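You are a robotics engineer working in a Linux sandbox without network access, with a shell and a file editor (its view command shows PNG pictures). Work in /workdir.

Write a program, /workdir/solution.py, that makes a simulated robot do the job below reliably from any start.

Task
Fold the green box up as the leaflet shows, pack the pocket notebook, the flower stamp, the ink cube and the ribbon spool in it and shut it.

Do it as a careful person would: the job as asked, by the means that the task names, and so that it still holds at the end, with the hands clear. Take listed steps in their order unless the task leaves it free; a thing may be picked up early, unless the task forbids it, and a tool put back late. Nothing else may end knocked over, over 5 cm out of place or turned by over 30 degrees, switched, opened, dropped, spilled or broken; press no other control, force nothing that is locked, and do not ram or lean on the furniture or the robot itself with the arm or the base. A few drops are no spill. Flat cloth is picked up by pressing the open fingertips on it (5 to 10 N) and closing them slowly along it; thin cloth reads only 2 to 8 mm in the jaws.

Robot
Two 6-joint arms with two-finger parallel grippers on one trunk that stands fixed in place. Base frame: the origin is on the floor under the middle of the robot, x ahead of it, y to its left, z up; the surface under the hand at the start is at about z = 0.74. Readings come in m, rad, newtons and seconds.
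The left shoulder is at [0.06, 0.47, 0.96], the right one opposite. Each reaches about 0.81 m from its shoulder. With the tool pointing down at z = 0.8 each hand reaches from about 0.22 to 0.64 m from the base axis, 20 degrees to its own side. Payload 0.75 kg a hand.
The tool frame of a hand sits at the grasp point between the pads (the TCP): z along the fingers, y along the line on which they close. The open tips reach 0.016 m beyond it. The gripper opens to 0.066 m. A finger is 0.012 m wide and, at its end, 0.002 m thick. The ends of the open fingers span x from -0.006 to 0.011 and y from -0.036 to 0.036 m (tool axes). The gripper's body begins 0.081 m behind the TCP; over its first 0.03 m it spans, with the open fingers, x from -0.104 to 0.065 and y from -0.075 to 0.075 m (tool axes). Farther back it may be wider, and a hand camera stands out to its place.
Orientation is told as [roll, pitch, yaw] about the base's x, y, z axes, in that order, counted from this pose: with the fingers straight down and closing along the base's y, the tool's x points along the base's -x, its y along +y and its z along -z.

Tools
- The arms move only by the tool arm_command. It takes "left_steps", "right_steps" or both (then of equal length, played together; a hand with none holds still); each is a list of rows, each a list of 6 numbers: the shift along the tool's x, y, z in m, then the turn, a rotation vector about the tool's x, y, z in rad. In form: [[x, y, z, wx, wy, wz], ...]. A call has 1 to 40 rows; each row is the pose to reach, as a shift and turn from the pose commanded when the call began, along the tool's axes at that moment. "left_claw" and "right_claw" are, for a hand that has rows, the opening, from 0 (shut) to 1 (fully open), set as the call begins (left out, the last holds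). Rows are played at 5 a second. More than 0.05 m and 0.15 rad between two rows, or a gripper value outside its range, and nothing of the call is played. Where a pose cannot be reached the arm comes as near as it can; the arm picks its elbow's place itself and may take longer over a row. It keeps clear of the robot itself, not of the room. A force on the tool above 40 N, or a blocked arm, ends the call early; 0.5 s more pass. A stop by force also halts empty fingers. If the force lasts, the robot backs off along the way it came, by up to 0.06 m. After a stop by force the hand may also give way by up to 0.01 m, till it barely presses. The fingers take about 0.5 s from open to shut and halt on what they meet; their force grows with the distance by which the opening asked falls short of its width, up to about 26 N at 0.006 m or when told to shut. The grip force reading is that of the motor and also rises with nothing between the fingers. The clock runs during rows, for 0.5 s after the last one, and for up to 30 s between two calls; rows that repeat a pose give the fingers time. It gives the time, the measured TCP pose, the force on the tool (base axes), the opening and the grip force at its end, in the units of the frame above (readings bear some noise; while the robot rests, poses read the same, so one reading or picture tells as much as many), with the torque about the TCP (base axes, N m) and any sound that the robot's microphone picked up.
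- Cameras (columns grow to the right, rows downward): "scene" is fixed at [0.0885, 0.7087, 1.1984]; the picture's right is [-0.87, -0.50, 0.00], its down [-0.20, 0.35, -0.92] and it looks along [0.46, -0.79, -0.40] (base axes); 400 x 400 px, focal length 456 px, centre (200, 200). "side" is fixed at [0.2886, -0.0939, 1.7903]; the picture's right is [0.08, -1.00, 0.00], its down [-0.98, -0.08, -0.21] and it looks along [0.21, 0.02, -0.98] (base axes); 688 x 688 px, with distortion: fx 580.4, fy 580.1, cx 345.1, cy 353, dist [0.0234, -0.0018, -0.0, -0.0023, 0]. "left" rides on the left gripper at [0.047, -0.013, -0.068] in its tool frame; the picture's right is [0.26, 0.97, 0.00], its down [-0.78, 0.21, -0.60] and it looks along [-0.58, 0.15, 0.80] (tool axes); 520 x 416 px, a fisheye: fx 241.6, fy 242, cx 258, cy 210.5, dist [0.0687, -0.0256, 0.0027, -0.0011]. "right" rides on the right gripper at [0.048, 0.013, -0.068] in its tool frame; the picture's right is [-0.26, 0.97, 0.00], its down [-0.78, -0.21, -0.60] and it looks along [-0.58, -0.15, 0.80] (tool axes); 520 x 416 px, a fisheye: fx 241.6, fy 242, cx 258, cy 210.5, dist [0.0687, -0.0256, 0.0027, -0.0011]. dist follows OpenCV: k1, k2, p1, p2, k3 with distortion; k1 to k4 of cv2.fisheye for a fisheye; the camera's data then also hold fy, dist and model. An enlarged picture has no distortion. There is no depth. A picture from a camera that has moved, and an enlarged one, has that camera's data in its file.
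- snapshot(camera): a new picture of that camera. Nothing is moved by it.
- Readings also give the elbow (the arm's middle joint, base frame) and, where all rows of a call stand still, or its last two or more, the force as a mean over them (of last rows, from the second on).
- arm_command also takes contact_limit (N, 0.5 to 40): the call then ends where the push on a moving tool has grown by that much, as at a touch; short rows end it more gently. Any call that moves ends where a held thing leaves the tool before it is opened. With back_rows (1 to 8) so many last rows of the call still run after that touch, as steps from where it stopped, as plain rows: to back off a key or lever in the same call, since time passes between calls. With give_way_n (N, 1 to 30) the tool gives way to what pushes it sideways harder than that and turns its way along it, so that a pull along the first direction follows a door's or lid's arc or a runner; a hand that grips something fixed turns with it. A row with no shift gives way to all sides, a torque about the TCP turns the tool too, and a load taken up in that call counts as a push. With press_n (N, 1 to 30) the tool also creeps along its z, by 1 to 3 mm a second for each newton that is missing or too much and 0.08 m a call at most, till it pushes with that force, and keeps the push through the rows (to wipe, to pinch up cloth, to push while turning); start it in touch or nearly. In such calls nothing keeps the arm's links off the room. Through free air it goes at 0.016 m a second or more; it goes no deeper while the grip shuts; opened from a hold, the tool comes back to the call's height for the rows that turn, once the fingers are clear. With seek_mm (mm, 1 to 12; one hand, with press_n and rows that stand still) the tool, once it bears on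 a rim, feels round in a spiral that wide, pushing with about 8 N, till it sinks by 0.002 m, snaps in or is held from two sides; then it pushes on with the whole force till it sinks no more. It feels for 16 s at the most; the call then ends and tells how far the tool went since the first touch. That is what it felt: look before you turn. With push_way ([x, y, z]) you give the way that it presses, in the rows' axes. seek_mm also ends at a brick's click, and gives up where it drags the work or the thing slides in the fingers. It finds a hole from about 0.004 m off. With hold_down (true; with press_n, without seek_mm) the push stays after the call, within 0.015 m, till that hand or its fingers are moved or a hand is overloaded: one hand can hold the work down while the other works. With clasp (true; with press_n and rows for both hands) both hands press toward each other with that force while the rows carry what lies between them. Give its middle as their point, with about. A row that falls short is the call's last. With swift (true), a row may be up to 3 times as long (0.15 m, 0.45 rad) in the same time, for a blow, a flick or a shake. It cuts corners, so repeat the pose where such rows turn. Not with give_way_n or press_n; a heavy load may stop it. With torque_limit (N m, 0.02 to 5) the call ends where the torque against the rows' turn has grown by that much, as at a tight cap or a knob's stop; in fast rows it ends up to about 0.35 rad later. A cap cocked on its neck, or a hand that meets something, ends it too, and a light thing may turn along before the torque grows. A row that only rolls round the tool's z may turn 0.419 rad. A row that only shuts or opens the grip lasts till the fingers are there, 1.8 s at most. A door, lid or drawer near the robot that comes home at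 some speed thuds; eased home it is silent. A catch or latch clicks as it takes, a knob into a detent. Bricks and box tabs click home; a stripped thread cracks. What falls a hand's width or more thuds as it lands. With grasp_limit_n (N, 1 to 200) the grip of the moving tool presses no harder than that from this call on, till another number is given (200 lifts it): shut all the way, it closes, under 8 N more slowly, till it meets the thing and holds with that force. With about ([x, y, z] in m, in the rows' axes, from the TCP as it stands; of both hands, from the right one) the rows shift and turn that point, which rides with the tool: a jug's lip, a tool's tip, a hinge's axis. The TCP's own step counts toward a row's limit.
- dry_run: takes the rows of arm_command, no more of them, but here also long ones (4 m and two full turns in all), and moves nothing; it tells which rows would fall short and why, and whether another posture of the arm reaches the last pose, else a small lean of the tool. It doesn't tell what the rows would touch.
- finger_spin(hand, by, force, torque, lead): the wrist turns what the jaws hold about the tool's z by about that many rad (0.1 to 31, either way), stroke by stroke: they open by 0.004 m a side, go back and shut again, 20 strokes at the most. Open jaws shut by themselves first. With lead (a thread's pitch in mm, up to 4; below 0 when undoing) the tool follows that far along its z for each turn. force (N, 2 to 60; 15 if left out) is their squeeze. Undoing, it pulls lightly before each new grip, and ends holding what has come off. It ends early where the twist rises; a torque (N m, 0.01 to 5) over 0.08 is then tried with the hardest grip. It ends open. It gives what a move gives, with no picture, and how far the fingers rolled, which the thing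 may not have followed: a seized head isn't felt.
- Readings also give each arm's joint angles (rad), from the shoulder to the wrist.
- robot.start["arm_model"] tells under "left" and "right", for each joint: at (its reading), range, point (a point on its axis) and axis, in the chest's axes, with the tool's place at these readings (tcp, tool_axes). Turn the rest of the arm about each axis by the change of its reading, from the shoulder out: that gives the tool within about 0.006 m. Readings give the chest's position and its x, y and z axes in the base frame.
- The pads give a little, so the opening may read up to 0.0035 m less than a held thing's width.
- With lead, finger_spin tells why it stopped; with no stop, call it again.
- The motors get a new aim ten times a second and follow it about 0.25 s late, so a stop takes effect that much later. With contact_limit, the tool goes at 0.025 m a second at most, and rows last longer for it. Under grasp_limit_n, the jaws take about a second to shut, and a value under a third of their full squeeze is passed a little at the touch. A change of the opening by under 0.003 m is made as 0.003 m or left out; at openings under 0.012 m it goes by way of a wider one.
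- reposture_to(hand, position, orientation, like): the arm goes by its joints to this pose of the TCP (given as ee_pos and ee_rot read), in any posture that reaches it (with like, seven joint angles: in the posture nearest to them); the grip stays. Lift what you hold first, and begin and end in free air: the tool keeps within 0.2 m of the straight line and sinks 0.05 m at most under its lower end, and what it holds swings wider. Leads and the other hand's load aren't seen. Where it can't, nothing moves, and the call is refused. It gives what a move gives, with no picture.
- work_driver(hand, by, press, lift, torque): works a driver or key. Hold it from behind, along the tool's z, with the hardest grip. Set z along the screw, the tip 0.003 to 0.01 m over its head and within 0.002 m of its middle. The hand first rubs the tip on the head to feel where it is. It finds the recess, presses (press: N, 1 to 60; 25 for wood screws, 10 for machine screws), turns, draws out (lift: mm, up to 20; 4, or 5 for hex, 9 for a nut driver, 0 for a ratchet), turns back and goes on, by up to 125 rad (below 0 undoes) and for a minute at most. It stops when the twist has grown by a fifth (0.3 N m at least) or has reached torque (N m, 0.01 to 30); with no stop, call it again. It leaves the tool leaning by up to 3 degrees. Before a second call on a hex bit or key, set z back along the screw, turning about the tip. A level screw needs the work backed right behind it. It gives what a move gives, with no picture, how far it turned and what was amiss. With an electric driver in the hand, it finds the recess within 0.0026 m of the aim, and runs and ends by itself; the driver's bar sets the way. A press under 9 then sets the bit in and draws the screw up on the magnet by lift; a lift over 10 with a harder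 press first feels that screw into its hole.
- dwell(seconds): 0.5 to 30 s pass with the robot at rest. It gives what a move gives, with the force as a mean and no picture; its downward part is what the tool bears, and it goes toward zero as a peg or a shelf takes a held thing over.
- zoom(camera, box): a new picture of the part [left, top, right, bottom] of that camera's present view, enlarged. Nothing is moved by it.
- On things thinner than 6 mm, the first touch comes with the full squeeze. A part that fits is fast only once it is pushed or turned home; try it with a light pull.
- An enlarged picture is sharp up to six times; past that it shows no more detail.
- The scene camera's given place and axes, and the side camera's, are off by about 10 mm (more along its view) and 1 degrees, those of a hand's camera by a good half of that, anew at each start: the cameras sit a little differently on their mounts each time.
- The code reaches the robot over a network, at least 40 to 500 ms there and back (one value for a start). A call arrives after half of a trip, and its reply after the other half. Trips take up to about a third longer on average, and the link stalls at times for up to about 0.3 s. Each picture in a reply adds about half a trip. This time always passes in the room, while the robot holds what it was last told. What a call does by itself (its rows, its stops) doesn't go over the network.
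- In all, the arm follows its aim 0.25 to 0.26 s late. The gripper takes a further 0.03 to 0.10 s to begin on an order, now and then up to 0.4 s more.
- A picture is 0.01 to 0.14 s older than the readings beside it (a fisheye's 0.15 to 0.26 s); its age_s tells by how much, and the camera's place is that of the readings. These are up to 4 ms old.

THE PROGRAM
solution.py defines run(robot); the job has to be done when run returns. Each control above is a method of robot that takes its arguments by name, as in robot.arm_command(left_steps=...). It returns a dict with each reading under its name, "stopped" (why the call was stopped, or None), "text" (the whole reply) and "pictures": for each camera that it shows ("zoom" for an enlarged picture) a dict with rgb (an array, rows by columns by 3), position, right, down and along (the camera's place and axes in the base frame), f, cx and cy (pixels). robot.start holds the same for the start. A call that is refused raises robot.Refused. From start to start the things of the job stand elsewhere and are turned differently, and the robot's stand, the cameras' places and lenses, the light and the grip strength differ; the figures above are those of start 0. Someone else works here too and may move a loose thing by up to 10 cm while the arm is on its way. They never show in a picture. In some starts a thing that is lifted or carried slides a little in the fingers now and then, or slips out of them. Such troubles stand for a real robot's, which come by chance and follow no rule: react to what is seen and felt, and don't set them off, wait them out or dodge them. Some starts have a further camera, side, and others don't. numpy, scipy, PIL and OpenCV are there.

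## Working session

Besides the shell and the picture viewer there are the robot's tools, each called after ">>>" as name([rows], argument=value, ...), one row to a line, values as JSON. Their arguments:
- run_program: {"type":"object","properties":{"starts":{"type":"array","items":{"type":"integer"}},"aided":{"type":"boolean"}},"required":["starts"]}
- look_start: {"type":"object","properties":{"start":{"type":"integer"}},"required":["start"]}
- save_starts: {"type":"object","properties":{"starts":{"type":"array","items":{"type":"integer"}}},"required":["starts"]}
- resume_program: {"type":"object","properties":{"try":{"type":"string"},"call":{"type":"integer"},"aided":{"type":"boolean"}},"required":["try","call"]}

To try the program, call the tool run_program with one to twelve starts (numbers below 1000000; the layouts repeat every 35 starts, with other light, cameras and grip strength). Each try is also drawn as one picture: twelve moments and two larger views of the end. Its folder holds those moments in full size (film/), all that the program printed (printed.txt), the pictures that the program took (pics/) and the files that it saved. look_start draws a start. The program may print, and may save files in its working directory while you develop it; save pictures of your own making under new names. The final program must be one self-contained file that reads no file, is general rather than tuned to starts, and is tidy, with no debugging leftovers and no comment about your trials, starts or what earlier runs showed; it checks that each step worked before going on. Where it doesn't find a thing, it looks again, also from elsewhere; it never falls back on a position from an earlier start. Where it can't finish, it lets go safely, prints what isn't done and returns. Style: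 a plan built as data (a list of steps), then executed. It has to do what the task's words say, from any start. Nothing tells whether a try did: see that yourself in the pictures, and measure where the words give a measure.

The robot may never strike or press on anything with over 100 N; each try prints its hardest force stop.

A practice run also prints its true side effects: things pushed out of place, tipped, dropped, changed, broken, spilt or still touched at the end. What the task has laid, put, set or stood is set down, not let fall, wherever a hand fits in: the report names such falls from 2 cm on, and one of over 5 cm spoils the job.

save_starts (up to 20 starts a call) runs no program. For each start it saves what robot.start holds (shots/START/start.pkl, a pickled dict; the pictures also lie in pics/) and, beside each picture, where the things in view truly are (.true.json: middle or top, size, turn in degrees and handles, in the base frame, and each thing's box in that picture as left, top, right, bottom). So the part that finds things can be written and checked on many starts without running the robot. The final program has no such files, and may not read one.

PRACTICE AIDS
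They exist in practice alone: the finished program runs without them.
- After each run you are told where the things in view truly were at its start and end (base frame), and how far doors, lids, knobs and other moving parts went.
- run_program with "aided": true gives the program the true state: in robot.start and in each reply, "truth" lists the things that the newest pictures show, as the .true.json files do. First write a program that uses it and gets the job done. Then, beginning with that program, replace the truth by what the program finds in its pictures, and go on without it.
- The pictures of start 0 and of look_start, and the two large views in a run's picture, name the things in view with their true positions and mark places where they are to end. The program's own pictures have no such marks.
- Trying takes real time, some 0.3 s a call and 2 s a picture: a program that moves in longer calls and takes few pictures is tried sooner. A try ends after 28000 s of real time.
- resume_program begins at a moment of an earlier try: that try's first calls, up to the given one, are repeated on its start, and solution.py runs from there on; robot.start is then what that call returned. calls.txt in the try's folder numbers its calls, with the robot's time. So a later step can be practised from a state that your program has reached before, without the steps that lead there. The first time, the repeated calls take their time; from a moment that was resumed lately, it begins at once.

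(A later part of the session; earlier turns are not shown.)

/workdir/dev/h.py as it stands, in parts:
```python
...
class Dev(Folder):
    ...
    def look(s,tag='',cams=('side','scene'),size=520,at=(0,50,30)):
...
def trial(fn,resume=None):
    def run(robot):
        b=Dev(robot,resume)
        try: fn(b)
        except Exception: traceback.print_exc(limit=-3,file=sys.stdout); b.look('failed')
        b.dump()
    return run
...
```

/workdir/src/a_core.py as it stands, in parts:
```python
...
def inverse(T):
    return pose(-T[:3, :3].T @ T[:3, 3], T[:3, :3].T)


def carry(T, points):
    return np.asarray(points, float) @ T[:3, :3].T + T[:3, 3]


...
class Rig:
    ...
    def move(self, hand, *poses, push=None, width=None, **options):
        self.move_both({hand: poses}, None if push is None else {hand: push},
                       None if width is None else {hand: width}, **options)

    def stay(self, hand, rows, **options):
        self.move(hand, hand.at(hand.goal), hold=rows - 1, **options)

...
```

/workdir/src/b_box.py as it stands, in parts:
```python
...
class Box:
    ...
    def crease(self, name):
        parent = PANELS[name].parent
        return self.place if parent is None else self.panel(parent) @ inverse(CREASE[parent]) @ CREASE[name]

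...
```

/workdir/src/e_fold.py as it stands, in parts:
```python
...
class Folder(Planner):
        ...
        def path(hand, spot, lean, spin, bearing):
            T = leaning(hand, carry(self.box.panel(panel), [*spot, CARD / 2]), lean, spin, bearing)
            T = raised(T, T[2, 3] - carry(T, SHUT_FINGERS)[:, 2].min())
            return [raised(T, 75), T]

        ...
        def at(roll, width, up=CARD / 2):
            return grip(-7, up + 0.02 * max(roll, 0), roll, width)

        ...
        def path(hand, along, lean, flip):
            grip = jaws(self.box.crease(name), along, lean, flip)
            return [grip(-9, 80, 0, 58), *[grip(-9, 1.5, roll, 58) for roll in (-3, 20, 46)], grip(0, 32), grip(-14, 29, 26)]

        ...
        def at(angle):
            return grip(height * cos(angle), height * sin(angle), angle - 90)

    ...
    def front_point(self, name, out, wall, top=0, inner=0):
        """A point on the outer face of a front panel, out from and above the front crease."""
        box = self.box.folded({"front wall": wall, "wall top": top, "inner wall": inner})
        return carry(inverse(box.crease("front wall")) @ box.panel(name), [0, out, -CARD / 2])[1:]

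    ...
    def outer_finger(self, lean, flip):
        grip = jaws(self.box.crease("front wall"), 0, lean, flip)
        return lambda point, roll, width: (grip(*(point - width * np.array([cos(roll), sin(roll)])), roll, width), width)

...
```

```bash
cd /workdir; cat src/b_box.py src/d_plan.py
```

```text
# ---------------------------------------------------------------- the box

CARD = 3.0
Panel = namedtuple("Panel", "parent hinge outward outline")
Block = namedtuple("Block", "name frame low high")


def symmetric(*half):
    return [*half, *[(-x, y) for x, y in reversed(half)]]


def both_sides(name, parent, hinge, outward, outline):
    """A panel on the right of the blank and its mirror image on the left."""
    mirror = np.array([-1, 1])
    return {name.format("right"): Panel(parent.format("right"), hinge, outward, np.array(outline)),
            name.format("left"): Panel(parent.format("left"), hinge * mirror, outward * mirror,
                                       np.array(outline)[::-1] * mirror)}


def across(name, parent, y, *half):
    return {name: Panel(parent, (0, y), (0, np.sign(y)), np.array(symmetric(*half)))}


# Outlines and creases as they lie in the flat blank: origin in the middle of the base, y toward the lid.
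PANELS = {
    "base": Panel(None, (0, 0), (0, 1), np.array(symmetric((86.5, -81.6), (86.5, 81.6)))),
    **both_sides("{} side", "base", (86.5, 0), (1, 0), [(86.5, -78.3), (133.5, -78.3), (133.5, 78.3), (86.5, 78.3)]),
    **both_sides("{} front ear", "{} side", (110.8, -78.3), (0, -1),
                 [(89.8, -137.8), (121.3, -137.8), (131.8, -118), (131.8, -78.3), (89.8, -78.3)]),
    **both_sides("{} back ear", "{} side", (110.8, 78.3), (0, 1),
                 [(89.8, 78.3), (131.8, 78.3), (131.8, 113), (121.3, 132.5), (89.8, 132.5)]),
    **across("front wall", "base", -81.6, (88, -128.6), (88, -81.6)),
    **across("wall top", "front wall", -128.6, (83.5, -135.2), (83.5, -128.6)),
    **across("inner wall", "wall top", -135.2, (30, -180), (32, -182.8), (63, -182.8), (65, -180), (80.7, -180),
             (83.5, -135.2)),
    **across("back wall", "base", 81.6, (86.5, 81.6), (86.5, 128.6)),
    **across("lid", "back wall", 128.6, (82.1, 128.6), (82.1, 281.7)),
    **both_sides("{} lid wing", "lid", (82.1, 205), (1, 0),
                 [(82.1, 135), (89.5, 136.7), (97.3, 141.5), (105.4, 150.2), (113.5, 163), (121.3, 178),
                  (121.3, 260), (82.1, 275.3)]),
    **across("lid flap", "lid", 281.7, (77, 281.7), (65.7, 320.5)),
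}
CREASED = [name for name in PANELS if name != "base"]
# A crease's frame has x along the crease, y out along the unfolded panel and z out of the inner face.
CREASE = {name: pose(np.r_[p.hinge, 0], np.stack([np.cross([*p.outward, 0], Z), [*p.outward, 0], Z], 1))
          for name, p in PANELS.items()}
OUTLINE = {name: carry(inverse(CREASE[name]), np.c_[p.outline, np.zeros(len(p.outline))]) for name, p in PANELS.items()}
LENGTH = {name: outline[:, 1].max() for name, outline in OUTLINE.items()}
BREADTH = {name: np.ptp(outline[:, 0]) for name, outline in OUTLINE.items()}


class Box:
    """Where the box stands and how far each crease is folded."""

    def __init__(self, place):
        self.place = place
        self.angle = dict.fromkeys(PANELS, 0.0)

    def folded(self, angles):
        box = copy.deepcopy(self)
        box.angle.update(angles)
        return box

    def crease(self, name):
        parent = PANELS[name].parent
        return self.place if parent is None else self.panel(parent) @ inverse(CREASE[parent]) @ CREASE[name]

    def panel(self, name):
        return self.crease(name) @ turn(0, self.angle[name])

    def blocks(self):
        return [Block(name, self.panel(name), outline.min(0) - Z * CARD / 2, outline.max(0) + Z * CARD / 2)
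                for name, outline in OUTLINE.items()]


# ---------------------------------------------------------------- choosing postures and paths

PLATFORM = Block("platform", np.eye(4), np.array([-500, -700, 0]), np.array([180, 700, 835]))
LEANS = (-25, -15, -8, 0, 8, 15, 25)
Choice = namedtuple("Choice", "score hand options postures")


def finger_shape():
    back = np.repeat(np.arange(0, 60, 1.0), 8)
    across_share, outer = np.resize(np.linspace(0, 1, 4), len(back)), np.resize([0] * 4 + [1] * 4, len(back))
    return np.stack([(1 - across_share) * (-4.75 - 0.35 * back) + across_share * (4.8 + 0.215 * back),
                     np.where(outer, 2.7 + 0.398 * back, 0.095 * back), -back], 1)


FINGER = finger_shape()
SHUT_FINGERS = np.r_[FINGER, FINGER * [1, -1, 1]]


def jaws(crease, along, lean, flip):
    """Poses whose jaws close across a crease: the inner fingertip out from and above it, the hand rolled inward."""
    def at(out, up, roll=0, width=0):
        return (crease @ shift(along, out, up) @ turn(0, roll) @ turn(1, lean)
                @ shift(-4.8 * np.sign(lean), width / 2, 0) @ turn(0, 180) @ turn(2, 180 * flip))
    return at


def leaning(hand, place, lean, spin, bearing=0):
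    """A downward pose at place whose fingers point away from the shoulder by lean."""
    d = place - hand.shoulder
    return pose(place) @ turn(2, np.degrees(np.arctan2(d[1], d[0])) + bearing) @ turn(1, -lean) @ DOWN @ turn(2, spin)


def touching(panel, name, along, out, axes, face=-1):
    """The pose in which shut fingers just touch a panel's outer face (or its inner one: face 1)."""
    T = pose(carry(panel, [along, out, 0]), axes[:3, :3])
    points = carry(inverse(panel) @ T, SHUT_FINGERS)
    over = (np.abs(points[:, 0]) < BREADTH[name] / 2) & (points[:, 1] < LENGTH[name])
    return pose(face * panel[:3, 2] * ((-face * points[over, 2]).max() + CARD / 2)) @ T


def block_gap(block, centres, radii):
    local = carry(inverse(block.frame), centres)
    return (np.linalg.norm(local - np.clip(local, block.low, block.high), axis=-1) - radii).min(-1)


def ball_gap(a, b):
    (pa, ra), (pb, rb) = a, b
    square = (pa * pa).sum(-1)[..., None] + (pb * pb).sum(-1)[..., None, :] - 2 * pa @ np.swapaxes(pb, -1, -2)
    return (np.sqrt(np.maximum(square, 0)) - ra[:, None] - rb).min(axis=(-1, -2))


class Planner(Rig):
    """Keeps the arms off the room, the work and each other."""

    def __init__(self, robot):
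        super().__init__(robot)
        self.table, self.box, self.leaflet, self.things = 740.0, None, None, {}

    def obstacles(self, boxes=None):
        boxes = boxes or filter(None, [self.box])
        return [PLATFORM, *filter(None, [self.leaflet]), *self.things.values(),
                *[block for box in boxes for block in box.blocks()]]

    def clearance(self, hand, q, width, touch=None, boxes=None, other=True):
        """The free room round the hand in each posture. The fingers may touch the table and what touch names."""
        centres, radii = hand.balls(q, width)
        fingers, body = (centres[..., :FINGERS, :], radii[:FINGERS]), (centres[..., FINGERS:, :], radii[FINGERS:])
        low = (centres, radii) if touch is None else body
        room = (low[0][..., 2] - low[1]).min(-1) - self.table
        for block in self.obstacles(boxes):
            room = np.minimum(room, block_gap(block, *body))
            if touch is None:
                room = np.minimum(room, block_gap(block, *fingers))
            elif block.name not in touch:
                room = np.minimum(room, 2 * block_gap(block, *fingers) + 4)
        if other:
            second = self.other(hand)
            room = np.minimum(room, ball_gap((centres, radii), second.balls(second.goal, second.width)))
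        return room

    def choices(self, hands, path, width, touch, cost=None, boxes=None, other=True, **options):
        """Rates path(hand, **options) for every mix of the options; the best comes first."""
        mixes = [dict(zip(options, values)) for values in itertools.product(*options.values())]
        found = []
        for hand in hands:
            q = hand.solve(np.array([path(hand, **mix) for mix in mixes]))
            margin = hand.margin(q)
            fit = np.flatnonzero(margin > 0)
            if len(fit):
                room = self.clearance(hand, q[fit], width, touch, boxes, other).min(-1)
                found += [Choice(min(margin[i] / 0.25, free / 20, 1) - (cost(**mixes[i]) if cost else 0),
                                 hand, mixes[i], q[i]) for i, free in zip(fit, room) if free > -5]
        if not found:
            raise Trouble("no posture reaches the work")
        return sorted(found, key=lambda choice: -choice.score)

    def route(self, hand, q, width):
        """A path by the joints to posture q, lifted as far as it has to be."""
        lift = np.array([0, -1, 0, 0, 1, 0])

        def above(posture, height):
            steps = posture + np.arange(0, 0.9, 0.02)[:, None] * lift
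            steps = np.clip(steps, LOW + 0.03, HIGH - 0.03)
            return steps[np.argmin(np.abs(hand.at(steps)[:, 2, 3] - height))]

        def rows(*stops):
            return np.concatenate([np.linspace(a, b, int(np.abs((b - a) * [1.2, 1.2, 1, 1, 1, 0.7]).max() / 0.08) + 2)[1:]
                                   for a, b in zip(stops, stops[1:])])

        routes = [rows(hand.goal, q)]
        for between, height in itertools.product(([], [self.rest(hand)]), (90, 130, 180, 240, 300)):
            routes.append(rows(hand.goal, *[above(p, self.table + height) for p in (hand.goal, *between, q)], q))
        wanted = min(25, self.clearance(hand, np.array([hand.goal, q]), width).min() - 1)
        rooms = []
        for postures in routes:
            rooms.append(self.clearance(hand, postures, width).min())
            if rooms[-1] >= wanted:
                break
        if max(rooms) < min(0, wanted):
            raise Trouble(f"no free way for the {hand.name} hand")
        return list(routes[np.argmax(rooms)])

    def travel(self, hand, T, width=None):
        q = hand.solve(T) if np.ndim(T) == 2 else T
        hand.trim = np.zeros(6)
        self.play({hand: self.route(hand, q, max(hand.width, width or 0))}, {hand: np.zeros(3)},
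                  None if width is None else {hand: width})

    @staticmethod
    def rest(hand):
        return np.array([-0.25, -0.25, 1.6, 0, 1.5, 0])

    def park(self, *hands):
        for hand in hands or self.hands:
            if np.abs(hand.goal - self.rest(hand)).max() > 0.02:
                self.travel(hand, self.rest(hand))
                self.anchor(hand)
```

```bash
cd /workdir; cat src/e_fold.py dev/h.py
```

```text
# ---------------------------------------------------------------- folding

CREASE_MOMENT = 1.28  # N mm for each mm of a yielding crease
KEPT = 0.6            # the share of a fold that the card keeps once it has been held there


class Folder(Planner):
    def approach(self, hand, T, width):
        self.travel(hand, T, width)
        self.anchor(hand)

    def with_holder(self, work, panel, spots, boxes):
        """Picks one of the ways to work, and lets the other hand press on a panel clear of it."""
        def path(hand, spot, lean, spin, bearing):
            T = leaning(hand, carry(self.box.panel(panel), [*spot, CARD / 2]), lean, spin, bearing)
            T = raised(T, T[2, 3] - carry(T, SHUT_FINGERS)[:, 2].min())
            return [raised(T, 75), T]

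        best = None
        for hand in self.hands:
            ways = [way for way in work if way.hand is not hand][:40]
            try:
                holds = self.choices([hand], path, 0, [panel], lambda spot, lean, spin, bearing: 0.004 * lean, boxes,
                                     False, spot=spots, lean=(10, 20, 30, 40), spin=range(0, 360, 45),
                                     bearing=(-30, 0, 30))[:400] if ways else []
            except Trouble:
                continue
            for way in ways:
                holder = hand.balls(np.array([hold.postures[1] for hold in holds])[:, None], 0)
                gaps = ball_gap(holder, way.hand.balls(way.postures, 14)).min(-1)
                scores = way.score + np.array([hold.score for hold in holds]) + 2 * np.minimum(gaps / 25 - 1, 0)
                i = np.argmax(np.where(gaps > 0, scores, -99))
                if gaps[i] > 0 and (best is None or scores[i] > best[0]):
                    best = scores[i], way, holds[i], gaps[i]
        if best is None:
            raise Trouble("the two hands do not fit together at the box")
        _, way, hold, gap = best
        self.note("pair", way, hold, gap)
        self.park(way.hand)
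        above, down = path(hold.hand, **hold.options)
        self.approach(hold.hand, above, 0)
        self.move(hold.hand, raised(down, 5), step=20)
        self.settle(hold.hand, 2, 2)
        self.press(hold.hand, down, 16)
        return way

    def press(self, hand, T, force):
        self.move(hand, T, step=2, push=-3 * Z)
        self.stay(hand, 3, push=-0.6 * force * Z)
        self.stay(hand, 3, push=-force * Z)

    def let_up(self, hand, height=75):
        self.ease(hand, hand.at(hand.goal), hold=2)
        self.move(hand, raised(hand.at(hand.goal), height), step=20)

    def pinch(self, hand, grip, length, angle, dip):
        """Presses one fingertip down behind a crease, closes the other on the panel's edge and rolls it up."""
        def at(roll, width, up=CARD / 2):
            return grip(-7, up + 0.02 * max(roll, 0), roll, width)

        span = length * cos(angle)
        dip = -1 if angle > 4 else dip
        self.move(hand, at(dip, span + 12, 7), width=span + 12)
        self.settle(hand)
        self.press(hand, at(dip, span + 12), 21)
        inward = unit(grip(-1, 0)[:3, 3] - grip(0, 0)[:3, 3])
        self.stay(hand, 4, width=span - 10, grasp_limit_n=10, push=4 * inward - 21 * Z)
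        held = min(hand.width, span + 7)
        self.note("squeeze", hand.width - length, hand.squeeze, hand.force[2])
        for rolls in ([*np.linspace(dip, 1, 7)[1:], 2, 3.5, 5, 6.5, 8, 10], np.arange(12, 23, 2), np.arange(24, 35, 2)):
            self.move(hand, *[at(roll, held - 0.05 * roll) for roll in rolls])
            self.note(int(rolls[-1]), hand.width - length, hand.squeeze, hand.force[2])
        self.move(hand, at(46, held - 2.3), swing=2, push=2 * inward - 17 * Z, hold=10)
        self.note("top", hand.width - length, hand.squeeze, hand.force[2])
        self.ease(hand, at(46, span + 15, 5), width=span + 15, hold=1)

    def start_fold(self, name, along):
        """Brings a flat panel off the table; returns the hand and its way of gripping."""
        def path(hand, along, lean, flip):
            grip = jaws(self.box.crease(name), along, lean, flip)
            return [grip(-9, 80, 0, 58), *[grip(-9, 1.5, roll, 58) for roll in (-3, 20, 46)], grip(0, 32), grip(-14, 29, 26)]

        children = [n for n, p in PANELS.items() if p.parent == name and n == "inner wall"]
        length = LENGTH[name] + sum(LENGTH[n] - 2.8 for n in children)
        way = self.choices(self.hands, path, 50, [name, PANELS[name].parent, *children, "base"],
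                           lambda along, lean, flip: 0.012 * abs(lean) + 0.001 * abs(along), other=False,
                           along=along, lean=LEANS, flip=(0, 1))[0]
        self.note("start", way)
        hand = way.hand
        self.park(self.other(hand))
        self.approach(hand, way.postures[0], OPEN)
        for dip in (-2.4, -3, -1.6, -2.4, -3, None):
            angle = sum(self.box.angle[n] for n in [name, *children])
            if angle > 15:
                return hand, way.options
            if dip is None:
                raise Trouble(f"the {name} does not come off the table")
            try:
                self.pinch(hand, jaws(self.box.crease(name), **way.options), length, angle, dip)
            except Trouble:
                self.stay(hand, 3, width=OPEN)
                self.move(hand, raised(hand.at(), 40))
                self.anchor(hand)
            self.look(name)

    def clamp(self, hand, name, options):
        """Closes the jaws on a panel whose edge is off the table, which stands it up; returns the grip's height."""
        grip, length, angle = jaws(self.box.crease(name), **options), LENGTH[name], self.box.angle[name]
        span, rise = length * cos(angle), length * sin(angle)
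        self.move(hand, grip(-9, 6, 20, span + 18), grip(-2, 2.5, -2, span + 10), width=span + 10)
        self.move(hand, *[grip(length * cos(t) - rise * cos(t) / sin(t) / 2, length * sin(t) - rise + 2)
                          for t in np.linspace(angle, 90, 7)], width=0, grasp_limit_n=200, hold=2)
        self.note("clamp", hand.width)
        self.box.angle[name] = 90
        return length - rise + 2

    def bend(self, hand, name, options, height):
        """Leans a clamped panel inward for a while and lets it go where it will stay."""
        grip = jaws(self.box.crease(name), **options)

        def at(angle):
            return grip(height * cos(angle), height * sin(angle), angle - 90)

        self.move(hand, *map(at, np.linspace(90, 114, 4)), push=-3 * Z, hold=25)
        self.ease(hand, *map(at, np.linspace(114, 88, 4)))
        self.move(hand, grip(-3, height, 0, 30), width=30, hold=2)
        self.box.angle[name] = 65
        self.move(hand, grip(-3, 85, 0, 30), step=20)

    def sweep(self, name, goal, at, out, back, width, holder, spots, cost, **options):
        """Pushes a panel over along at(hand, angle), far enough past goal that it comes to rest there."""
        crease, start = self.box.crease(name), self.box.angle[name]
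        over = min(goal / KEPT + 1, 168)

        def path(hand, **mix):
            first = at(hand, start - 16, **mix)
            return [raised(first, 60), first, *[at(hand, angle, **mix) for angle in np.linspace(start, over, 4)[1:]]]

        touch = [name, PANELS[name].parent]
        way = self.with_holder(self.choices(self.hands, path, width(over), touch, cost, other=False, **options),
                               holder, spots, [self.box, self.box.folded({name: over})])
        hand = way.hand
        self.approach(hand, way.postures[0], width(start - 16))
        self.move(hand, at(hand, start - 16, **way.options), step=15)
        self.settle(hand, 2, 2)
        load = CREASE_MOMENT * BREADTH[name] / out
        angles = np.linspace(start, over, int((over - start) / 6) + 2)
        for stretch in filter(len, [angles[angles < 0], *np.array_split(angles[angles >= 0], 4)]):
            self.move(hand, *[at(hand, angle, **way.options) for angle in stretch], width=width(stretch[0]), swing=7,
                      push=load * (crease @ turn(0, stretch[-1]))[:3, 2])
            self.note("lag", self.correct(hand, 0.5))
            if self.miss(hand) > 14:
                raise Trouble(f"the {name} is stuck")
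        self.settle(hand, 4, 1)
        self.look(f"held, miss {self.miss(hand):.1f}")
        self.wait(10)
        self.ease(hand, *[at(hand, angle, **way.options) for angle in np.linspace(over, goal - back, 10)],
                  swing=7)
        self.box.angle[name] = goal
        self.let_up(hand, 60)
        self.let_up(self.other(hand))
        self.look(name)

    def lay_over(self, name, goal, holder, spots):
        """Over-folds a standing panel with the shut fingertips."""
        crease, out = self.box.crease(name), LENGTH[name] - 10

        def at(hand, angle, along, lean, spin):
            return touching(crease @ turn(0, angle), name, along, out, leaning(hand, crease[:3, 3], lean, spin))

        self.sweep(name, goal, at, out, 12, lambda angle: 0, holder, spots, lambda along, lean, spin: 0.006 * lean + 0.002 * abs(along),
                   along=(-40, -20, 0, 20, 40), lean=(0, 10, 20, 30), spin=range(0, 360, 45))

    def turn_ear(self, name, goal, holder, spots):
        """Turns an ear in between the jaws, pushing low on it and down so that its side keeps its angle."""
        crease, out = self.box.crease(name), LENGTH[name] - 8

        def width(angle):
            return 36 if angle < 0 else 10

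        def at(hand, angle, lean, flip):
            push = (crease @ turn(0, np.clip(angle, 0, 135)))[:3, 2]
            late = np.clip((angle - 70) / 70, 0, 1)
            down = unit(leaning(hand, crease[:3, 3], lean, 0)[:3, 2] + 0.2 * late * push)
            x = unit(np.cross(push, down))
            axes = np.stack([x, np.cross(down, x), down], 1)
            place = carry(crease @ turn(0, angle), [-(3 + 4 * late) * np.sign(crease[2, 0]), out, -CARD / 2])
            return pose(place + axes[:, 1] * width(angle) / 2, axes) @ turn(2, 180 * flip)

        self.sweep(name, goal, at, out, 4, width, holder, spots, lambda lean, flip: 0.02 * lean,
                   lean=(0, 5, 10, 15, 20), flip=(0, 1))

    def front_point(self, name, out, wall, top=0, inner=0):
        """A point on the outer face of a front panel, out from and above the front crease."""
        box = self.box.folded({"front wall": wall, "wall top": top, "inner wall": inner})
        return carry(inverse(box.crease("front wall")) @ box.panel(name), [0, out, -CARD / 2])[1:]

    def front_way(self, keys, spots):
        touch = ["front wall", "wall top", "inner wall", "left front ear", "right front ear", "base"]

        def path(hand, **mix):
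            return [T for stretch in keys(**mix) for T, _ in (stretch[0], stretch[-1])]

        way = self.with_holder(self.choices(self.hands, path, 40, touch, lambda lean, flip: 0.012 * abs(lean),
                                            other=False, lean=LEANS, flip=(0, 1)), "base", spots, [self.box])
        return way.hand, keys(**way.options)

    def outer_finger(self, lean, flip):
        grip = jaws(self.box.crease("front wall"), 0, lean, flip)
        return lambda point, roll, width: (grip(*(point - width * np.array([cos(roll), sin(roll)])), roll, width), width)

    def raise_front(self, spots):
        """Lifts the front wall with the outer finger and bends its upper part in over the ears."""
        top, inner = self.box.angle["wall top"] + 9, self.box.angle["inner wall"] + 18

        def keys(lean, flip):
            at = self.outer_finger(lean, flip)
            under = [at(np.array(point), -45, 50) for point in ((112, 70), (112, 6), (112, 3), (92, 3))]
            rise = [at(self.front_point("inner wall", 36, wall, top, inner), -45, 50) for wall in np.linspace(0, 90, 12)]
            over = [at(self.front_point("inner wall", 34, 91, 18, bend), -45 + 0.3 * (bend - inner), 50)
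                    for bend in np.linspace(inner, 96, 8)]
            return under, rise[:4], rise[4:8], rise[8:], over[:4], over[4:]

        hand, (under, *stretches) = self.front_way(keys, spots)
        under = [T for T, _ in under]
        self.approach(hand, under[0], 50)
        self.move(hand, under[1], step=15)
        self.settle(hand)
        self.move(hand, *under[2:], step=5)
        for stretch in stretches:
            self.move(hand, *[T for T, _ in stretch])
            self.note("lag", self.correct(hand, 0.7))
        self.settle(hand)
        self.look("held", CAMS)
        self.wait(10)
        self.ease(hand, *[T for T, _ in stretches[-1][::-1]], raised(stretches[-2][0][0], 15))
        self.move(hand, hand.at(hand.goal) @ shift(0, 0, -45), step=15)
        self.look("raised", CAMS)

    def roll_front(self, spots):
        """Backs the front wall with one finger, rolls the inner wall down with the other and squeezes it home."""
        wall = self.box.angle["front wall"]

        def keys(lean, flip):
            at = self.outer_finger(lean, flip)
            first = self.front_point("front wall", 38, wall - 10)
            come = [at(first + back, -45, OPEN) for back in (45, 0)]
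            rise = [at(self.front_point("front wall", 38 + 3 * share, wall + share * (90 - wall)), -45 - 17 * share, OPEN)
                    for share in np.linspace(0, 1, 6)]
            down = []
            for way, top, height in ((142, 8, 41), (160, 14, 40), (180, 18, 38), (200, 18, 34), (220, 18, 29), (240, 22, 24), (255, 50, 19)):
                back = self.front_point("front wall", height, 90)
                span = back - self.front_point("inner wall", 33, 90, top, way - 90 - top)
                down.append(at(back, np.degrees(np.arctan2(span[1], span[0])), np.hypot(*span)))
            return come, rise, down, [at(self.front_point("front wall", 15, 90), 0, 9.6)]

        self.let_up(self.left)
        hand, (come, rise, down, shut) = self.front_way(keys, spots)
        inward = -self.box.crease("front wall")[:3, 1]
        self.approach(hand, come[0][0], OPEN)
        self.move(hand, come[1][0])
        self.settle(hand)
        self.move(hand, *[T for T, _ in rise], push=6 * inward)
        self.settle(hand, 2)
        self.look("up", CAMS)
        for T, width in down:
            self.move(hand, T, width=width, step=6, hold=1, grasp_limit_n=200)
            self.note("lag", self.correct(hand, 0.5), hand.width, hand.squeeze)
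            self.look("down", CAMS)
        self.move(hand, shut[0][0], width=0, hold=4)
        self.note(hand.width, hand.squeeze)
        self.look("squeezed", CAMS)
        self.stay(hand, 5, push=3 * inward - 14 * Z)
        self.look("pressed", CAMS)
        self.wait(5)
        self.ease(hand, hand.at(hand.goal), width=30, hold=3)
        self.let_up(hand, 70)
        self.let_up(self.other(hand))
        self.look("free", CAMS)


CAMS = ("side", "scene", "left", "right")
import pickle,sys,os,traceback,time
for _f in ('a_core.py','b_box.py','d_plan.py','e_fold.py'): exec(compile(open('/workdir/src/'+_f).read(),_f,'exec'))
np.set_printoptions(precision=1,suppress=True,linewidth=200)
def short(n): return n if n=='lid' else ''.join(w[0] for w in n.split())
def fmt(x):
    if isinstance(x,Choice): return f'{x.hand.name[0]} {x.score:.2f} {x.options}'
    if isinstance(x,float): return f'{x:.1f}'
    return str(x)
class Dev(Folder):
    def __init__(s,robot,resume=None):
        super().__init__(robot); s.n=0; s.states={}; s.truth={}
        cal=pickle.load(open('/workdir/dev/cal0.pkl','rb'))
        def mm(T): T=T.copy(); T[:3,3]*=1000; return T
        for h in s.hands: c=cal[h.name]; h.offsets=c['dq']; h.base=mm(c['base']); h.tip=mm(c['tool'])@pose(TIP)
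        s.box=Box(raised(mm(cal['B']),-1.5)); s.cams=pickle.load(open('/workdir/shots/0/start.pkl','rb'))['pictures']
        if resume:
            S=pickle.load(open(f'/workdir/runs/{resume[0]:03d}_start0/states.pkl','rb')); k=max(n for n in S if n<=resume[1]); s.n=resume[1]; s.states={n:v for n,v in S.items() if n<=k}
            hs,s.box.place,s.box.angle=copy.deepcopy(S[k])
            for h,v in zip(s.hands,hs): h.goal,h.sent,h.way,h.trim,h.push=v
        else:
            for h in s.hands: s.anchor(h)
    def keep(s):
        s.states[s.n]=copy.deepcopy(([(h.goal,h.sent,h.way,h.trim,h.push) for h in s.hands],s.box.place,s.box.angle))
    def dump(s): s.keep(); pickle.dump(s.states,open('states.pkl','wb'))
    def call(s,control,**k):
        s.n+=1; r=super().call(control,**k)
        for t in (r.get('truth') or []): s.truth[t['name']]=t
        STD=('clock','chest','stops so far')+tuple(h+k for h in ('left','right') for k in ('_ee_','_force','_wrist','_width','_gripper','_joint','_elbow',' joints allow'))
        ex=[l for l in r['text'].split('\n') if not l.startswith(STD) and 'mean force' not in l]
        if ex and control not in('zoom','snapshot'): print('\n  TEXT',s.n,ex)
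        return r
    def play(s,*a,**k): super().play(*a,**k); s.keep()
    def anchor(s,*a): super().anchor(*a); s.keep()
    def note(s,*a): print(*map(fmt,a),end=' | ')
    def zoom_at(s,name,P,size):
        cam=s.cams[name]; d=np.array(P)/1e3-cam['position']; z=d@cam['along']; u=cam['cx']+cam['f']*(d@cam['right'])/z; v=cam['cy']+cam['f']*(d@cam['down'])/z
        w=cam['f']*size/1e3/z/2; H,W=cam['rgb'].shape[:2]; w=min(w,W/2,H/2); u=np.clip(u,w,W-w); v=np.clip(v,w,H-w)
        return s.call('zoom',camera=name,box=[int(u-w),int(v-w),int(u+w),int(v+w)])
    def look(s,tag='',cams=('side','scene'),size=520,at=(0,50,30)):
        s.truth={}
        for c in cams:
            if c in('left','right'): s.call('snapshot',camera=c)
            else: s.zoom_at(c,carry(s.box.place,at),size)
        ang={k.replace('green box ',''):t['now'] for k,t in s.truth.items() if 'now' in t}; s.box.angle.update(ang); b=s.truth.get('green box',{}); A=[];W=[]
        if b: A.append([0,0,0.]); W.append(b['centre'])
        for n in ang:
            p=PANELS[n].parent
            while p in ang: p=PANELS[p].parent
            if p=='base' and 'ear' not in n and 'wing' not in n: A.append((inverse(s.box.place)@s.box.crease(n))[:3,3]); W.append(s.truth['green box '+n]['pivot'])
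        if len(A)>2:
            A=np.array(A)[:,:2]; W=np.array(W)[:,:2]*1e3; a=A-A.mean(0); w=W-W.mean(0); yaw=np.arctan2((a[:,0]*w[:,1]-a[:,1]*w[:,0]).sum(),(a*w).sum())
            s.box.place=pose(np.r_[W.mean(0)-about(2,yaw)[:2,:2]@A.mean(0),741.4],about(2,yaw))
        print(f'\n [{s.n}] {tag}',s.box.place[:2,3],f'{heading(s.box.place):.1f}','tilt',b.get('tilt'),' '.join(f'{short(k)}={v:.0f}' for k,v in ang.items() if abs(v)>1.4)); s.keep()
    def where(s,hand,T=None,tag=''):
        T=s.box.place if T is None else T; print(f'{tag} {hand.name[0]} tip',(inverse(T)@hand.at())[:3,3],'miss',f'{s.miss(hand):.1f}','F',hand.force,f'w {hand.width:.1f} g {hand.squeeze}',end=' | ')
def trial(fn,resume=None):
    def run(robot):
        b=Dev(robot,resume)
        try: fn(b)
        except Exception: traceback.print_exc(limit=-3,file=sys.stdout); b.look('failed')
        b.dump()
    return run
class Fake:
    class Refused(Exception): pass
    def __init__(s,n=0): s.start=pickle.load(open(f'/workdir/shots/{n}/start.pkl','rb'))
def offline(run,call): return Dev(Fake(),(run,call))
def why(b,path,width,touch,hands=None,**options):
    for hand in hands or b.hands:
        for v in itertools.product(*options.values()):
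            k=dict(zip(options,v)); q=hand.solve(np.array(path(hand,**k))); print(hand.name,k,'margin %.2f'%hand.margin(q),'room',b.clearance(hand,q,width,touch,None,False),'q5',q[:,5],'q2 %.2f q4 %.2f'%(q[:,2].min(),q[:,4].min()))
```

```bash
cd /workdir; cat runs/051_start0/printed.txt | cut -c1-600; ls runs/051_start0/pics | tail -30; cat dev/mont.py; tail -25 runs/051_start0/calls.txt | cut -c1-200
```

```text
pair r 1.00 {'lean': 0, 'flip': 0} l 0.93 {'spot': (0, 65), 'lean': 10, 'spin': 0, 'bearing': 30} 31.7 | lag 5.7 | lag 2.3 | lag 3.9 | lag 3.4 | lag 2.6 | 
 [288] held [377.8 -97.3] -0.9 tilt 0 iw=101 wt=19 rbe=85 lbe=84 fw=87 rfe=89 lfe=89 rs=87 ls=87

 [295] raised [377.7 -97.3] -0.9 tilt 0 rbe=85 lbe=84 iw=60 rs=87 ls=87 wt=7 fw=49 rfe=86 lfe=85
pair r 0.58 {'lean': 8, 'flip': 0} l 0.75 {'spot': (0, 65), 'lean': 30, 'spin': 315, 'bearing': -30} 57.6 | 
 [317] up [377.6 -96.6] -1.0 tilt 0 wt=7 iw=60 fw=90 rbe=85 lbe=84 rfe=90 lfe=90 rs=87 ls=87
lag 6.6 43.6 0.0 | 
 [322] down [377.9 -96.6] -0.8 tilt 0 wt=7 iw=60 fw=90 rbe=85 lbe=84 rfe=90 lfe=90 rs=87 ls=87
lag 8.0 43.6 0.0 | 
 [327] down [377.9 -96.5] -0.8 tilt 0 iw=60 wt=7 fw=90 rbe=85 lbe=84 rfe=90 lfe=90 rs=87 ls=87
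lag 9.7 39.6 0.2 | 
 [332] down [378.6 -96. ] -0.5 tilt 0 iw=67 wt=8 fw=91 rbe=85 lbe=84 rfe=92 lfe=92 rs=87 ls=87

  TEXT 333 ['stopped in row 4 (right hand): the force on the tool passed its limit at 40 N (the readings are from after the stop); the commanded pose is now the measured one']
Traceback (most recent call last):
  File "a_core.py", line 289, in move_both
  File "/workdir/dev/h.py", line 32, in play
    def play(s,*a,**k): super().play(*a,**k); s.keep()
                        ~~~~~~~~~~~~^^^^^^^^
  File "a_core.py", line 274, in play
h.Trouble: the arm stopped: stopped in row 4 (right hand): the force on the tool passed its limit at 40 N (the readings are from after the stop); the commanded pose is now the measured one

 [335] failed [379.4 -95.8] -0.2 tilt 0 wt=10 iw=78 fw=90 rbe=85 rfe=90 lbe=84 lfe=90 rs=86 ls=87
368_right.json
368_right.png
370_zoom.json
370_zoom.png
371_zoom.json
371_zoom.png
372_left.json
372_left.png
373_right.json
373_right.png
375_zoom.json
375_zoom.png
376_zoom.json
376_zoom.png
377_left.json
377_left.png
378_right.json
378_right.png
380_zoom.json
380_zoom.png
381_zoom.json
381_zoom.png
382_left.json
382_left.png
383_right.json
383_right.png
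385_zoom.json
385_zoom.png
386_zoom.json
386_zoom.png
import sys,cv2,numpy as np
def mont(files,cols,w,out,labels=None):
    ims=[]
    for i,f in enumerate(files):
        im=cv2.imread(f) if isinstance(f,str) else f
        if im is None: im=np.zeros((100,100,3),np.uint8)
        im=cv2.resize(im,(w,int(w*im.shape[0]/im.shape[1])),interpolation=cv2.INTER_AREA if im.shape[1]>w else cv2.INTER_CUBIC)
        lab=labels[i] if labels else (f.split('/')[-1] if isinstance(f,str) else str(i))
        cv2.putText(im,lab,(3,14),0,0.5,(0,255,255),1)
        ims.append(im)
    h=max(i.shape[0] for i in ims)
    ims=[np.pad(i,((0,h-i.shape[0]),(0,0),(0,0))) for i in ims]
    while len(ims)%cols: ims.append(np.zeros_like(ims[0]))
    cv2.imwrite(out,np.vstack([np.hstack(ims[i:i+cols]) for i in range(0,len(ims),cols)]))
if __name__=='__main__':
    mont(sys.argv[4:],int(sys.argv[2]),int(sys.argv[3]),sys.argv[1])
311 556.4 s arm_command
312 557.4 s arm_command
313 558.4 s arm_command
314 558.5 s zoom
315 558.6 s zoom
316 558.7 s snapshot
317 558.8 s snapshot
318 560.2 s arm_command
319 560.3 s zoom
320 560.5 s zoom
321 560.6 s snapshot
322 560.7 s snapshot
323 562.3 s arm_command
324 562.4 s zoom
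325 562.5 s zoom
326 562.6 s snapshot
327 562.8 s snapshot
328 564.4 s arm_command
329 564.5 s zoom
330 564.6 s zoom
331 564.7 s snapshot
332 564.8 s snapshot
333 566.1 s arm_command
334 566.1 s zoom
335 566.3 s zoom
```

View /workdir/start0/pics/000_scene.png

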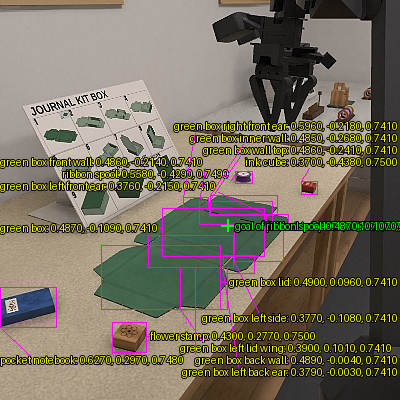

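```bash
cd /workdir; ls runs/051_start0/pics | grep png | tail -20 | tr '\n' ' '; P=runs/051_start0/pics; python3 dev/mont.py /tmp/m.png 4 400 $P/365_zoom.png $P/366_zoom.png $P/367_left.png $P/368_right.png $P/380_zoom.png $P/381_zoom.png $P/382_left.png $P/383_right.png $P/385_zoom.png $P/386_zoom.png
```

```text
344_left.png 345_right.png 365_zoom.png 366_zoom.png 367_left.png 368_right.png 370_zoom.png 371_zoom.png 372_left.png 373_right.png 375_zoom.png 376_zoom.png 377_left.png 378_right.png 380_zoom.png 381_zoom.png 382_left.png 383_right.png 385_zoom.png 386_zoom.png 
```

View /tmp/m.png

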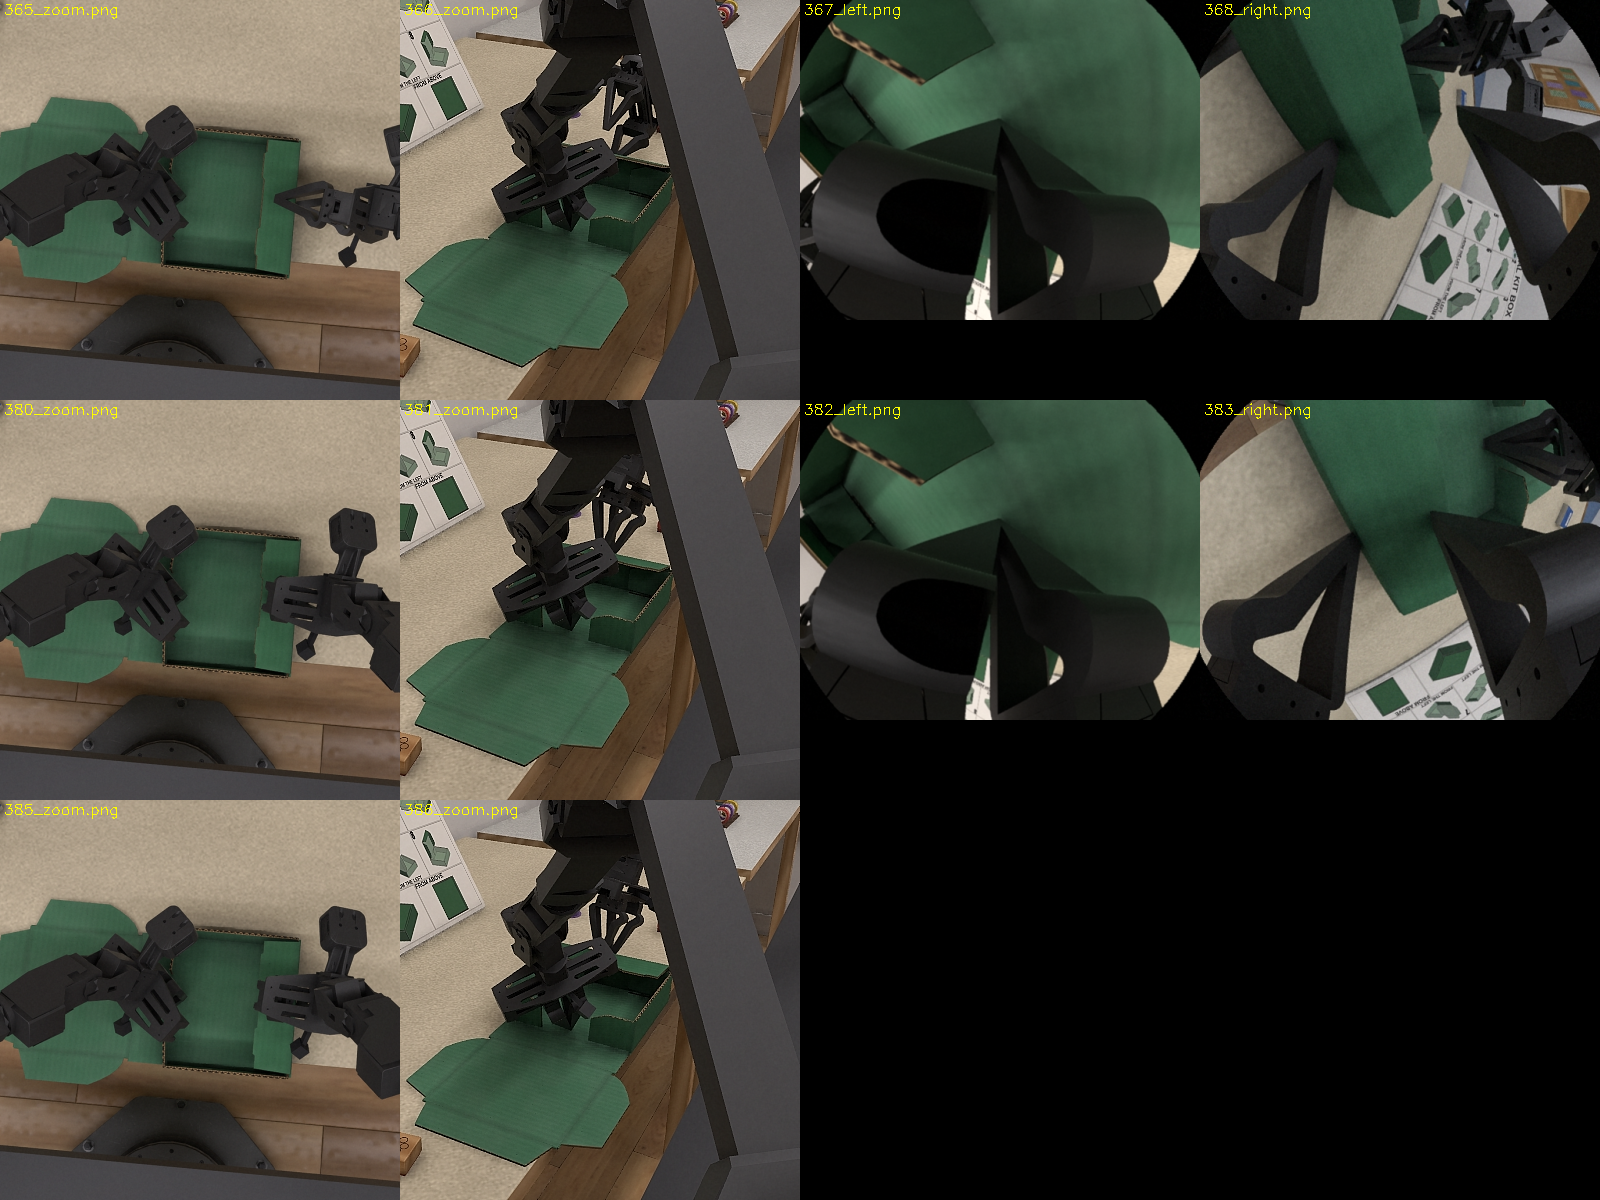

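```bash
cd /workdir; cat > solution.py <<'E'
import sys
sys.path.insert(0,'/workdir/dev')
from h import *
def go(b):
    hand=b.right; at=b.outer_finger(8,0); C=b.box.crease("front wall")
    def rep(tag):
        T=inverse(C)@hand.at(); G=inverse(C)@hand.at(hand.goal); w=hand.width
        print(tag,'A',carry(T,[0,-w/2,0]),'B',carry(T,[0,w/2,0]),'miss',T[:3,3]-G[:3,3],'F',C[:3,:3].T@hand.force,f'w{w:.1f} g{hand.squeeze}',end='')
        b.look('',('side',))
    rep('start'); print(hand.trim*1e3,hand.read)
    hand.trim=np.zeros(6); b.stay(hand,2); rep('notrim')
    for way, top, height in ((142, 8, 41), (160, 8, 40), (170,10,39),(180, 12, 38), (190,14,36),(200, 16, 34),(210,18,32), (220, 18, 29),(230,18,26), (240, 22, 24), (255, 50, 19)):
        back = b.front_point("front wall", height, 90)
        span = back - b.front_point("inner wall", 33, 90, top, way - 90 - top)
        T,w=at(back, np.degrees(np.arctan2(span[1], span[0])), np.hypot(*span))
        b.move(hand,T,width=w,step=4,swing=3,hold=1,grasp_limit_n=200); rep(f'{way} {w:.0f}')
run=trial(go,(51,317))
E
```

```text
(no output)
```

>>> resume_program(try="051_start0", call=317, aided=true)

```text
start 0: the program ran to its end; ended at 573 s after 22 calls; force stops 1, the hardest at 40 N; side effects: kit box is still touched; kit box front is still touched; kit box roll is still touched; kit box inner is still touched; picture: runs/052_start0/film.png
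truly, at the start (base frame, m): green box middle [0.487, -0.109, 0.741], turned -1.0 degrees; pocket notebook middle [0.627, 0.297, 0.748], turned -35.0 degrees; green box inside top [0.487, -0.107, 0.743], turned -1.0 degrees; flower stamp middle [0.43, 0.277, 0.75], turned 10.0 degrees; ink cube middle [0.37, -0.438, 0.75], turned -88.0 degrees; ribbon spool middle [0.558, -0.429, 0.749], turned -169.0 degrees; green box left front ear middle [0.376, -0.215, 0.741], turned to -0.0 degrees (shut 90.0, open 0.0); green box left side middle [0.377, -0.108, 0.741], turned to 0.0 degrees (shut 90.0, open 0.0); green box front wall middle [0.486, -0.214, 0.741], turned to -0.0 degrees (shut 90.0, open 0.0); green box wall top middle [0.486, -0.241, 0.741], turned to -0.0 degrees (shut 90.0, open 0.0); green box inner wall middle [0.485, -0.268, 0.741], turned to 0.0 degrees (shut 90.0, open 0.0); green box left lid wing middle [0.39, 0.101, 0.741], turned to 0.0 degrees (shut 90.0, open 0.0); green box left back ear middle [0.379, -0.003, 0.741], turned to 0.0 degrees (shut 90.0, open 0.0); green box back wall middle [0.489, -0.004, 0.741], turned to -0.0 degrees (shut 90.0, open 0.0); green box right front ear middle [0.596, -0.218, 0.741], turned to -0.0 degrees (shut 90.0, open 0.0); green box lid middle [0.49, 0.096, 0.741], turned to 0.0 degrees (shut 90.0, open 0.0)
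truly, at the end (base frame, m): green box middle [0.38, -0.095, 0.741], turned 0.0 degrees; pocket notebook middle [0.627, 0.297, 0.748], turned -35.0 degrees; green box inside top [0.38, -0.093, 0.743], turned 0.0 degrees; flower stamp middle [0.43, 0.277, 0.75], turned 10.0 degrees; ink cube middle [0.37, -0.438, 0.75], turned -88.0 degrees; ribbon spool middle [0.558, -0.429, 0.749], turned -169.0 degrees; green box wall top middle [0.38, -0.175, 0.792], turned to 11.6 degrees (shut 90.0, open 0.0); green box inner wall middle [0.38, -0.152, 0.792], turned to 85.4 degrees (shut 90.0, open 0.0); green box back wall middle [0.38, 0.01, 0.742], turned to 0.1 degrees (shut 90.0, open 0.0); green box front wall middle [0.38, -0.176, 0.765], turned to 90.6 degrees (shut 90.0, open 0.0); green box right back ear middle [0.442, -0.014, 0.767], turned to 84.7 degrees (shut 90.0, open 0.0); green box right front ear middle [0.439, -0.172, 0.767], turned to 91.6 degrees (shut 90.0, open 0.0); green box left back ear middle [0.318, -0.014, 0.766], turned to 84.4 degrees (shut 90.0, open 0.0); green box left front ear middle [0.321, -0.172, 0.767], turned to 91.6 degrees (shut 90.0, open 0.0); green box right side middle [0.468, -0.095, 0.765], turned to 86.4 degrees (shut 90.0, open 0.0); green box left side middle [0.292, -0.095, 0.765], turned to 86.7 degrees (shut 90.0, open 0.0)
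truly, parts that move: green box left front ear turns from 90 (shut) to 0 (open) degrees: -0 at the start, -0 to 110.5 on the way, 91.6 at the end; green box left side turns from 90 (shut) to 0 (open) degrees: 0 at the start, 0 to 88.2 on the way, 86.7 at the end; green box front wall turns from 90 (shut) to 0 (open) degrees: -0 at the start, -0.1 to 91.3 on the way, 90.6 at the end; green box wall top turns from 90 (shut) to 0 (open) degrees: -0 at the start, -0 to 19.2 on the way, 11.6 at the end; green box inner wall turns from 90 (shut) to 0 (open) degrees: 0 at the start, 0 to 101.6 on the way, 85.4 at the end; green box left lid wing turns from 90 (shut) to 0 (open) degrees: 0 at the start, 0 to 0.1 on the way, 0.1 at the end; green box left back ear turns from 90 (shut) to 0 (open) degrees: 0 at the start, 0 to 84.4 on the way, 84.4 at the end; green box back wall turns from 90 (shut) to 0 (open) degrees: -0 at the start, -0 to 2.3 on the way, 0.1 at the end
.  -0.9 -0.  -2.6  5.2] [ 0.4  0.5  2.2  1.9  1.  -1.2]
notrim A [-4.9  1.3 41.6] B [ -5.  -29.4 100. ] miss [ 0.1 -1.2  0.4] F [-3.1  1.   0. ] w66.0 g0.0
 [320]  [377.6 -96.6] -1.0 tilt 0 wt=7 iw=60 fw=90 rbe=85 lbe=84 rfe=90 lfe=90 rs=87 ls=87
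142 44 A [-5.7  0.2 47.8] B [ -5.7 -26.7  82.2] miss [-0.9 -1.5  6.6] F [2.8 6.5 2.2] w43.6 g0.0
 [322]  [377.9 -96.5] -0.8 tilt 0 wt=7 iw=60 fw=90 rbe=85 lbe=84 rfe=90 lfe=90 rs=87 ls=87
160 42 A [-5.8 -0.1 47.7] B [ -5.9 -33.9  75.6] miss [-1.1 -2.5  8. ] F [3.3 5.6 2.4] w43.8 g0.1
 [324]  [377.9 -96.5] -0.8 tilt 0 iw=60 wt=7 fw=90 rbe=85 lbe=84 rfe=90 lfe=90 rs=87 ls=87
170 41 A [-6.3 -0.5 47.4] B [ -6.4 -35.1  69.8] miss [-1.6 -2.2  8.2] F [5.5 8.  4.9] w41.2 g0.4
 [326]  [378.1 -96.1] -0.7 tilt 0 iw=60 wt=7 fw=90 rbe=85 lbe=84 rfe=90 lfe=90 rs=87 ls=87
180 40 A [-6.9 -0.7 47.4] B [ -7.3 -37.7  65.6] miss [-2.4 -3.1  9.4] F [11.1 12.8 14.5] w41.2 g0.3
 [328]  [378.5 -95.9] -0.5 tilt 0 iw=65 wt=8 fw=90 rbe=85 lbe=84 rfe=90 lfe=90 rs=87 ls=87
190 38 A [-7.3 -1.4 47.3] B [ -7.8 -37.2  61.4] miss [-2.8 -3.1 11.1] F [13.4 15.9 21.5] w38.4 g0.9
 [330]  [378.6 -95.6] -0.4 tilt 0 iw=70 wt=9 fw=91 rbe=85 lbe=84 rfe=100 lfe=100 rs=86 ls=87
200 36 A [-7.7 -1.6 47.3] B [ -8.2 -36.3  57.6] miss [-3.2 -3.2 13.1] F [13.2 15.7 22.9] w36.2 g1.3
 [332]  [378.6 -95.6] -0.4 tilt 0 iw=75 wt=10 fw=91 rbe=85 lbe=84 rfe=108 lfe=108 rs=86 ls=86
210 33 A [-8.2 -2.  47.1] B [ -8.5 -35.4  54.3] miss [-3.6 -3.9 15. ] F [14.7 17.5 25.9] w34.2 g2.8
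 [334]  [379.2 -95.3] -0.2 tilt 0 iw=79 wt=12 fw=91 rbe=85 lbe=84 rfe=109 lfe=109 rs=86 ls=86
220 30 A [-8.6 -2.5 47.2] B [ -8.9 -34.1  52.4] miss [-4. -5. 18.] F [16.8 19.  30.1] w32.0 g4.8
 [336]  [379.2 -95.3] -0.2 tilt 0 iw=83 wt=12 fw=91 rbe=85 lbe=84 rfe=111 lfe=110 rs=86 ls=86

  TEXT 337 ['stopped in row 2 (right hand): the force on the tool passed its limit at 40 N (the readings are from after the stop); the commanded pose is now the measured one']
Traceback (most recent call last):
  File "a_core.py", line 289, in move_both
  File "/workdir/dev/h.py", line 32, in play
    def play(s,*a,**k): super().play(*a,**k); s.keep()
                        ~~~~~~~~~~~~^^^^^^^^
  File "a_core.py", line 274, in play
h.Trouble: the arm stopped: stopped in row 2 (right hand): the force on the tool passed its limit at 40 N (the readings are from after the stop); the commanded pose is now the measured one

 [339] failed [380.2 -94.9] -0.0 tilt 0 wt=12 iw=86 fw=90 rbe=85 rfe=94 lbe=84 lfe=94 rs=86 ls=87
```

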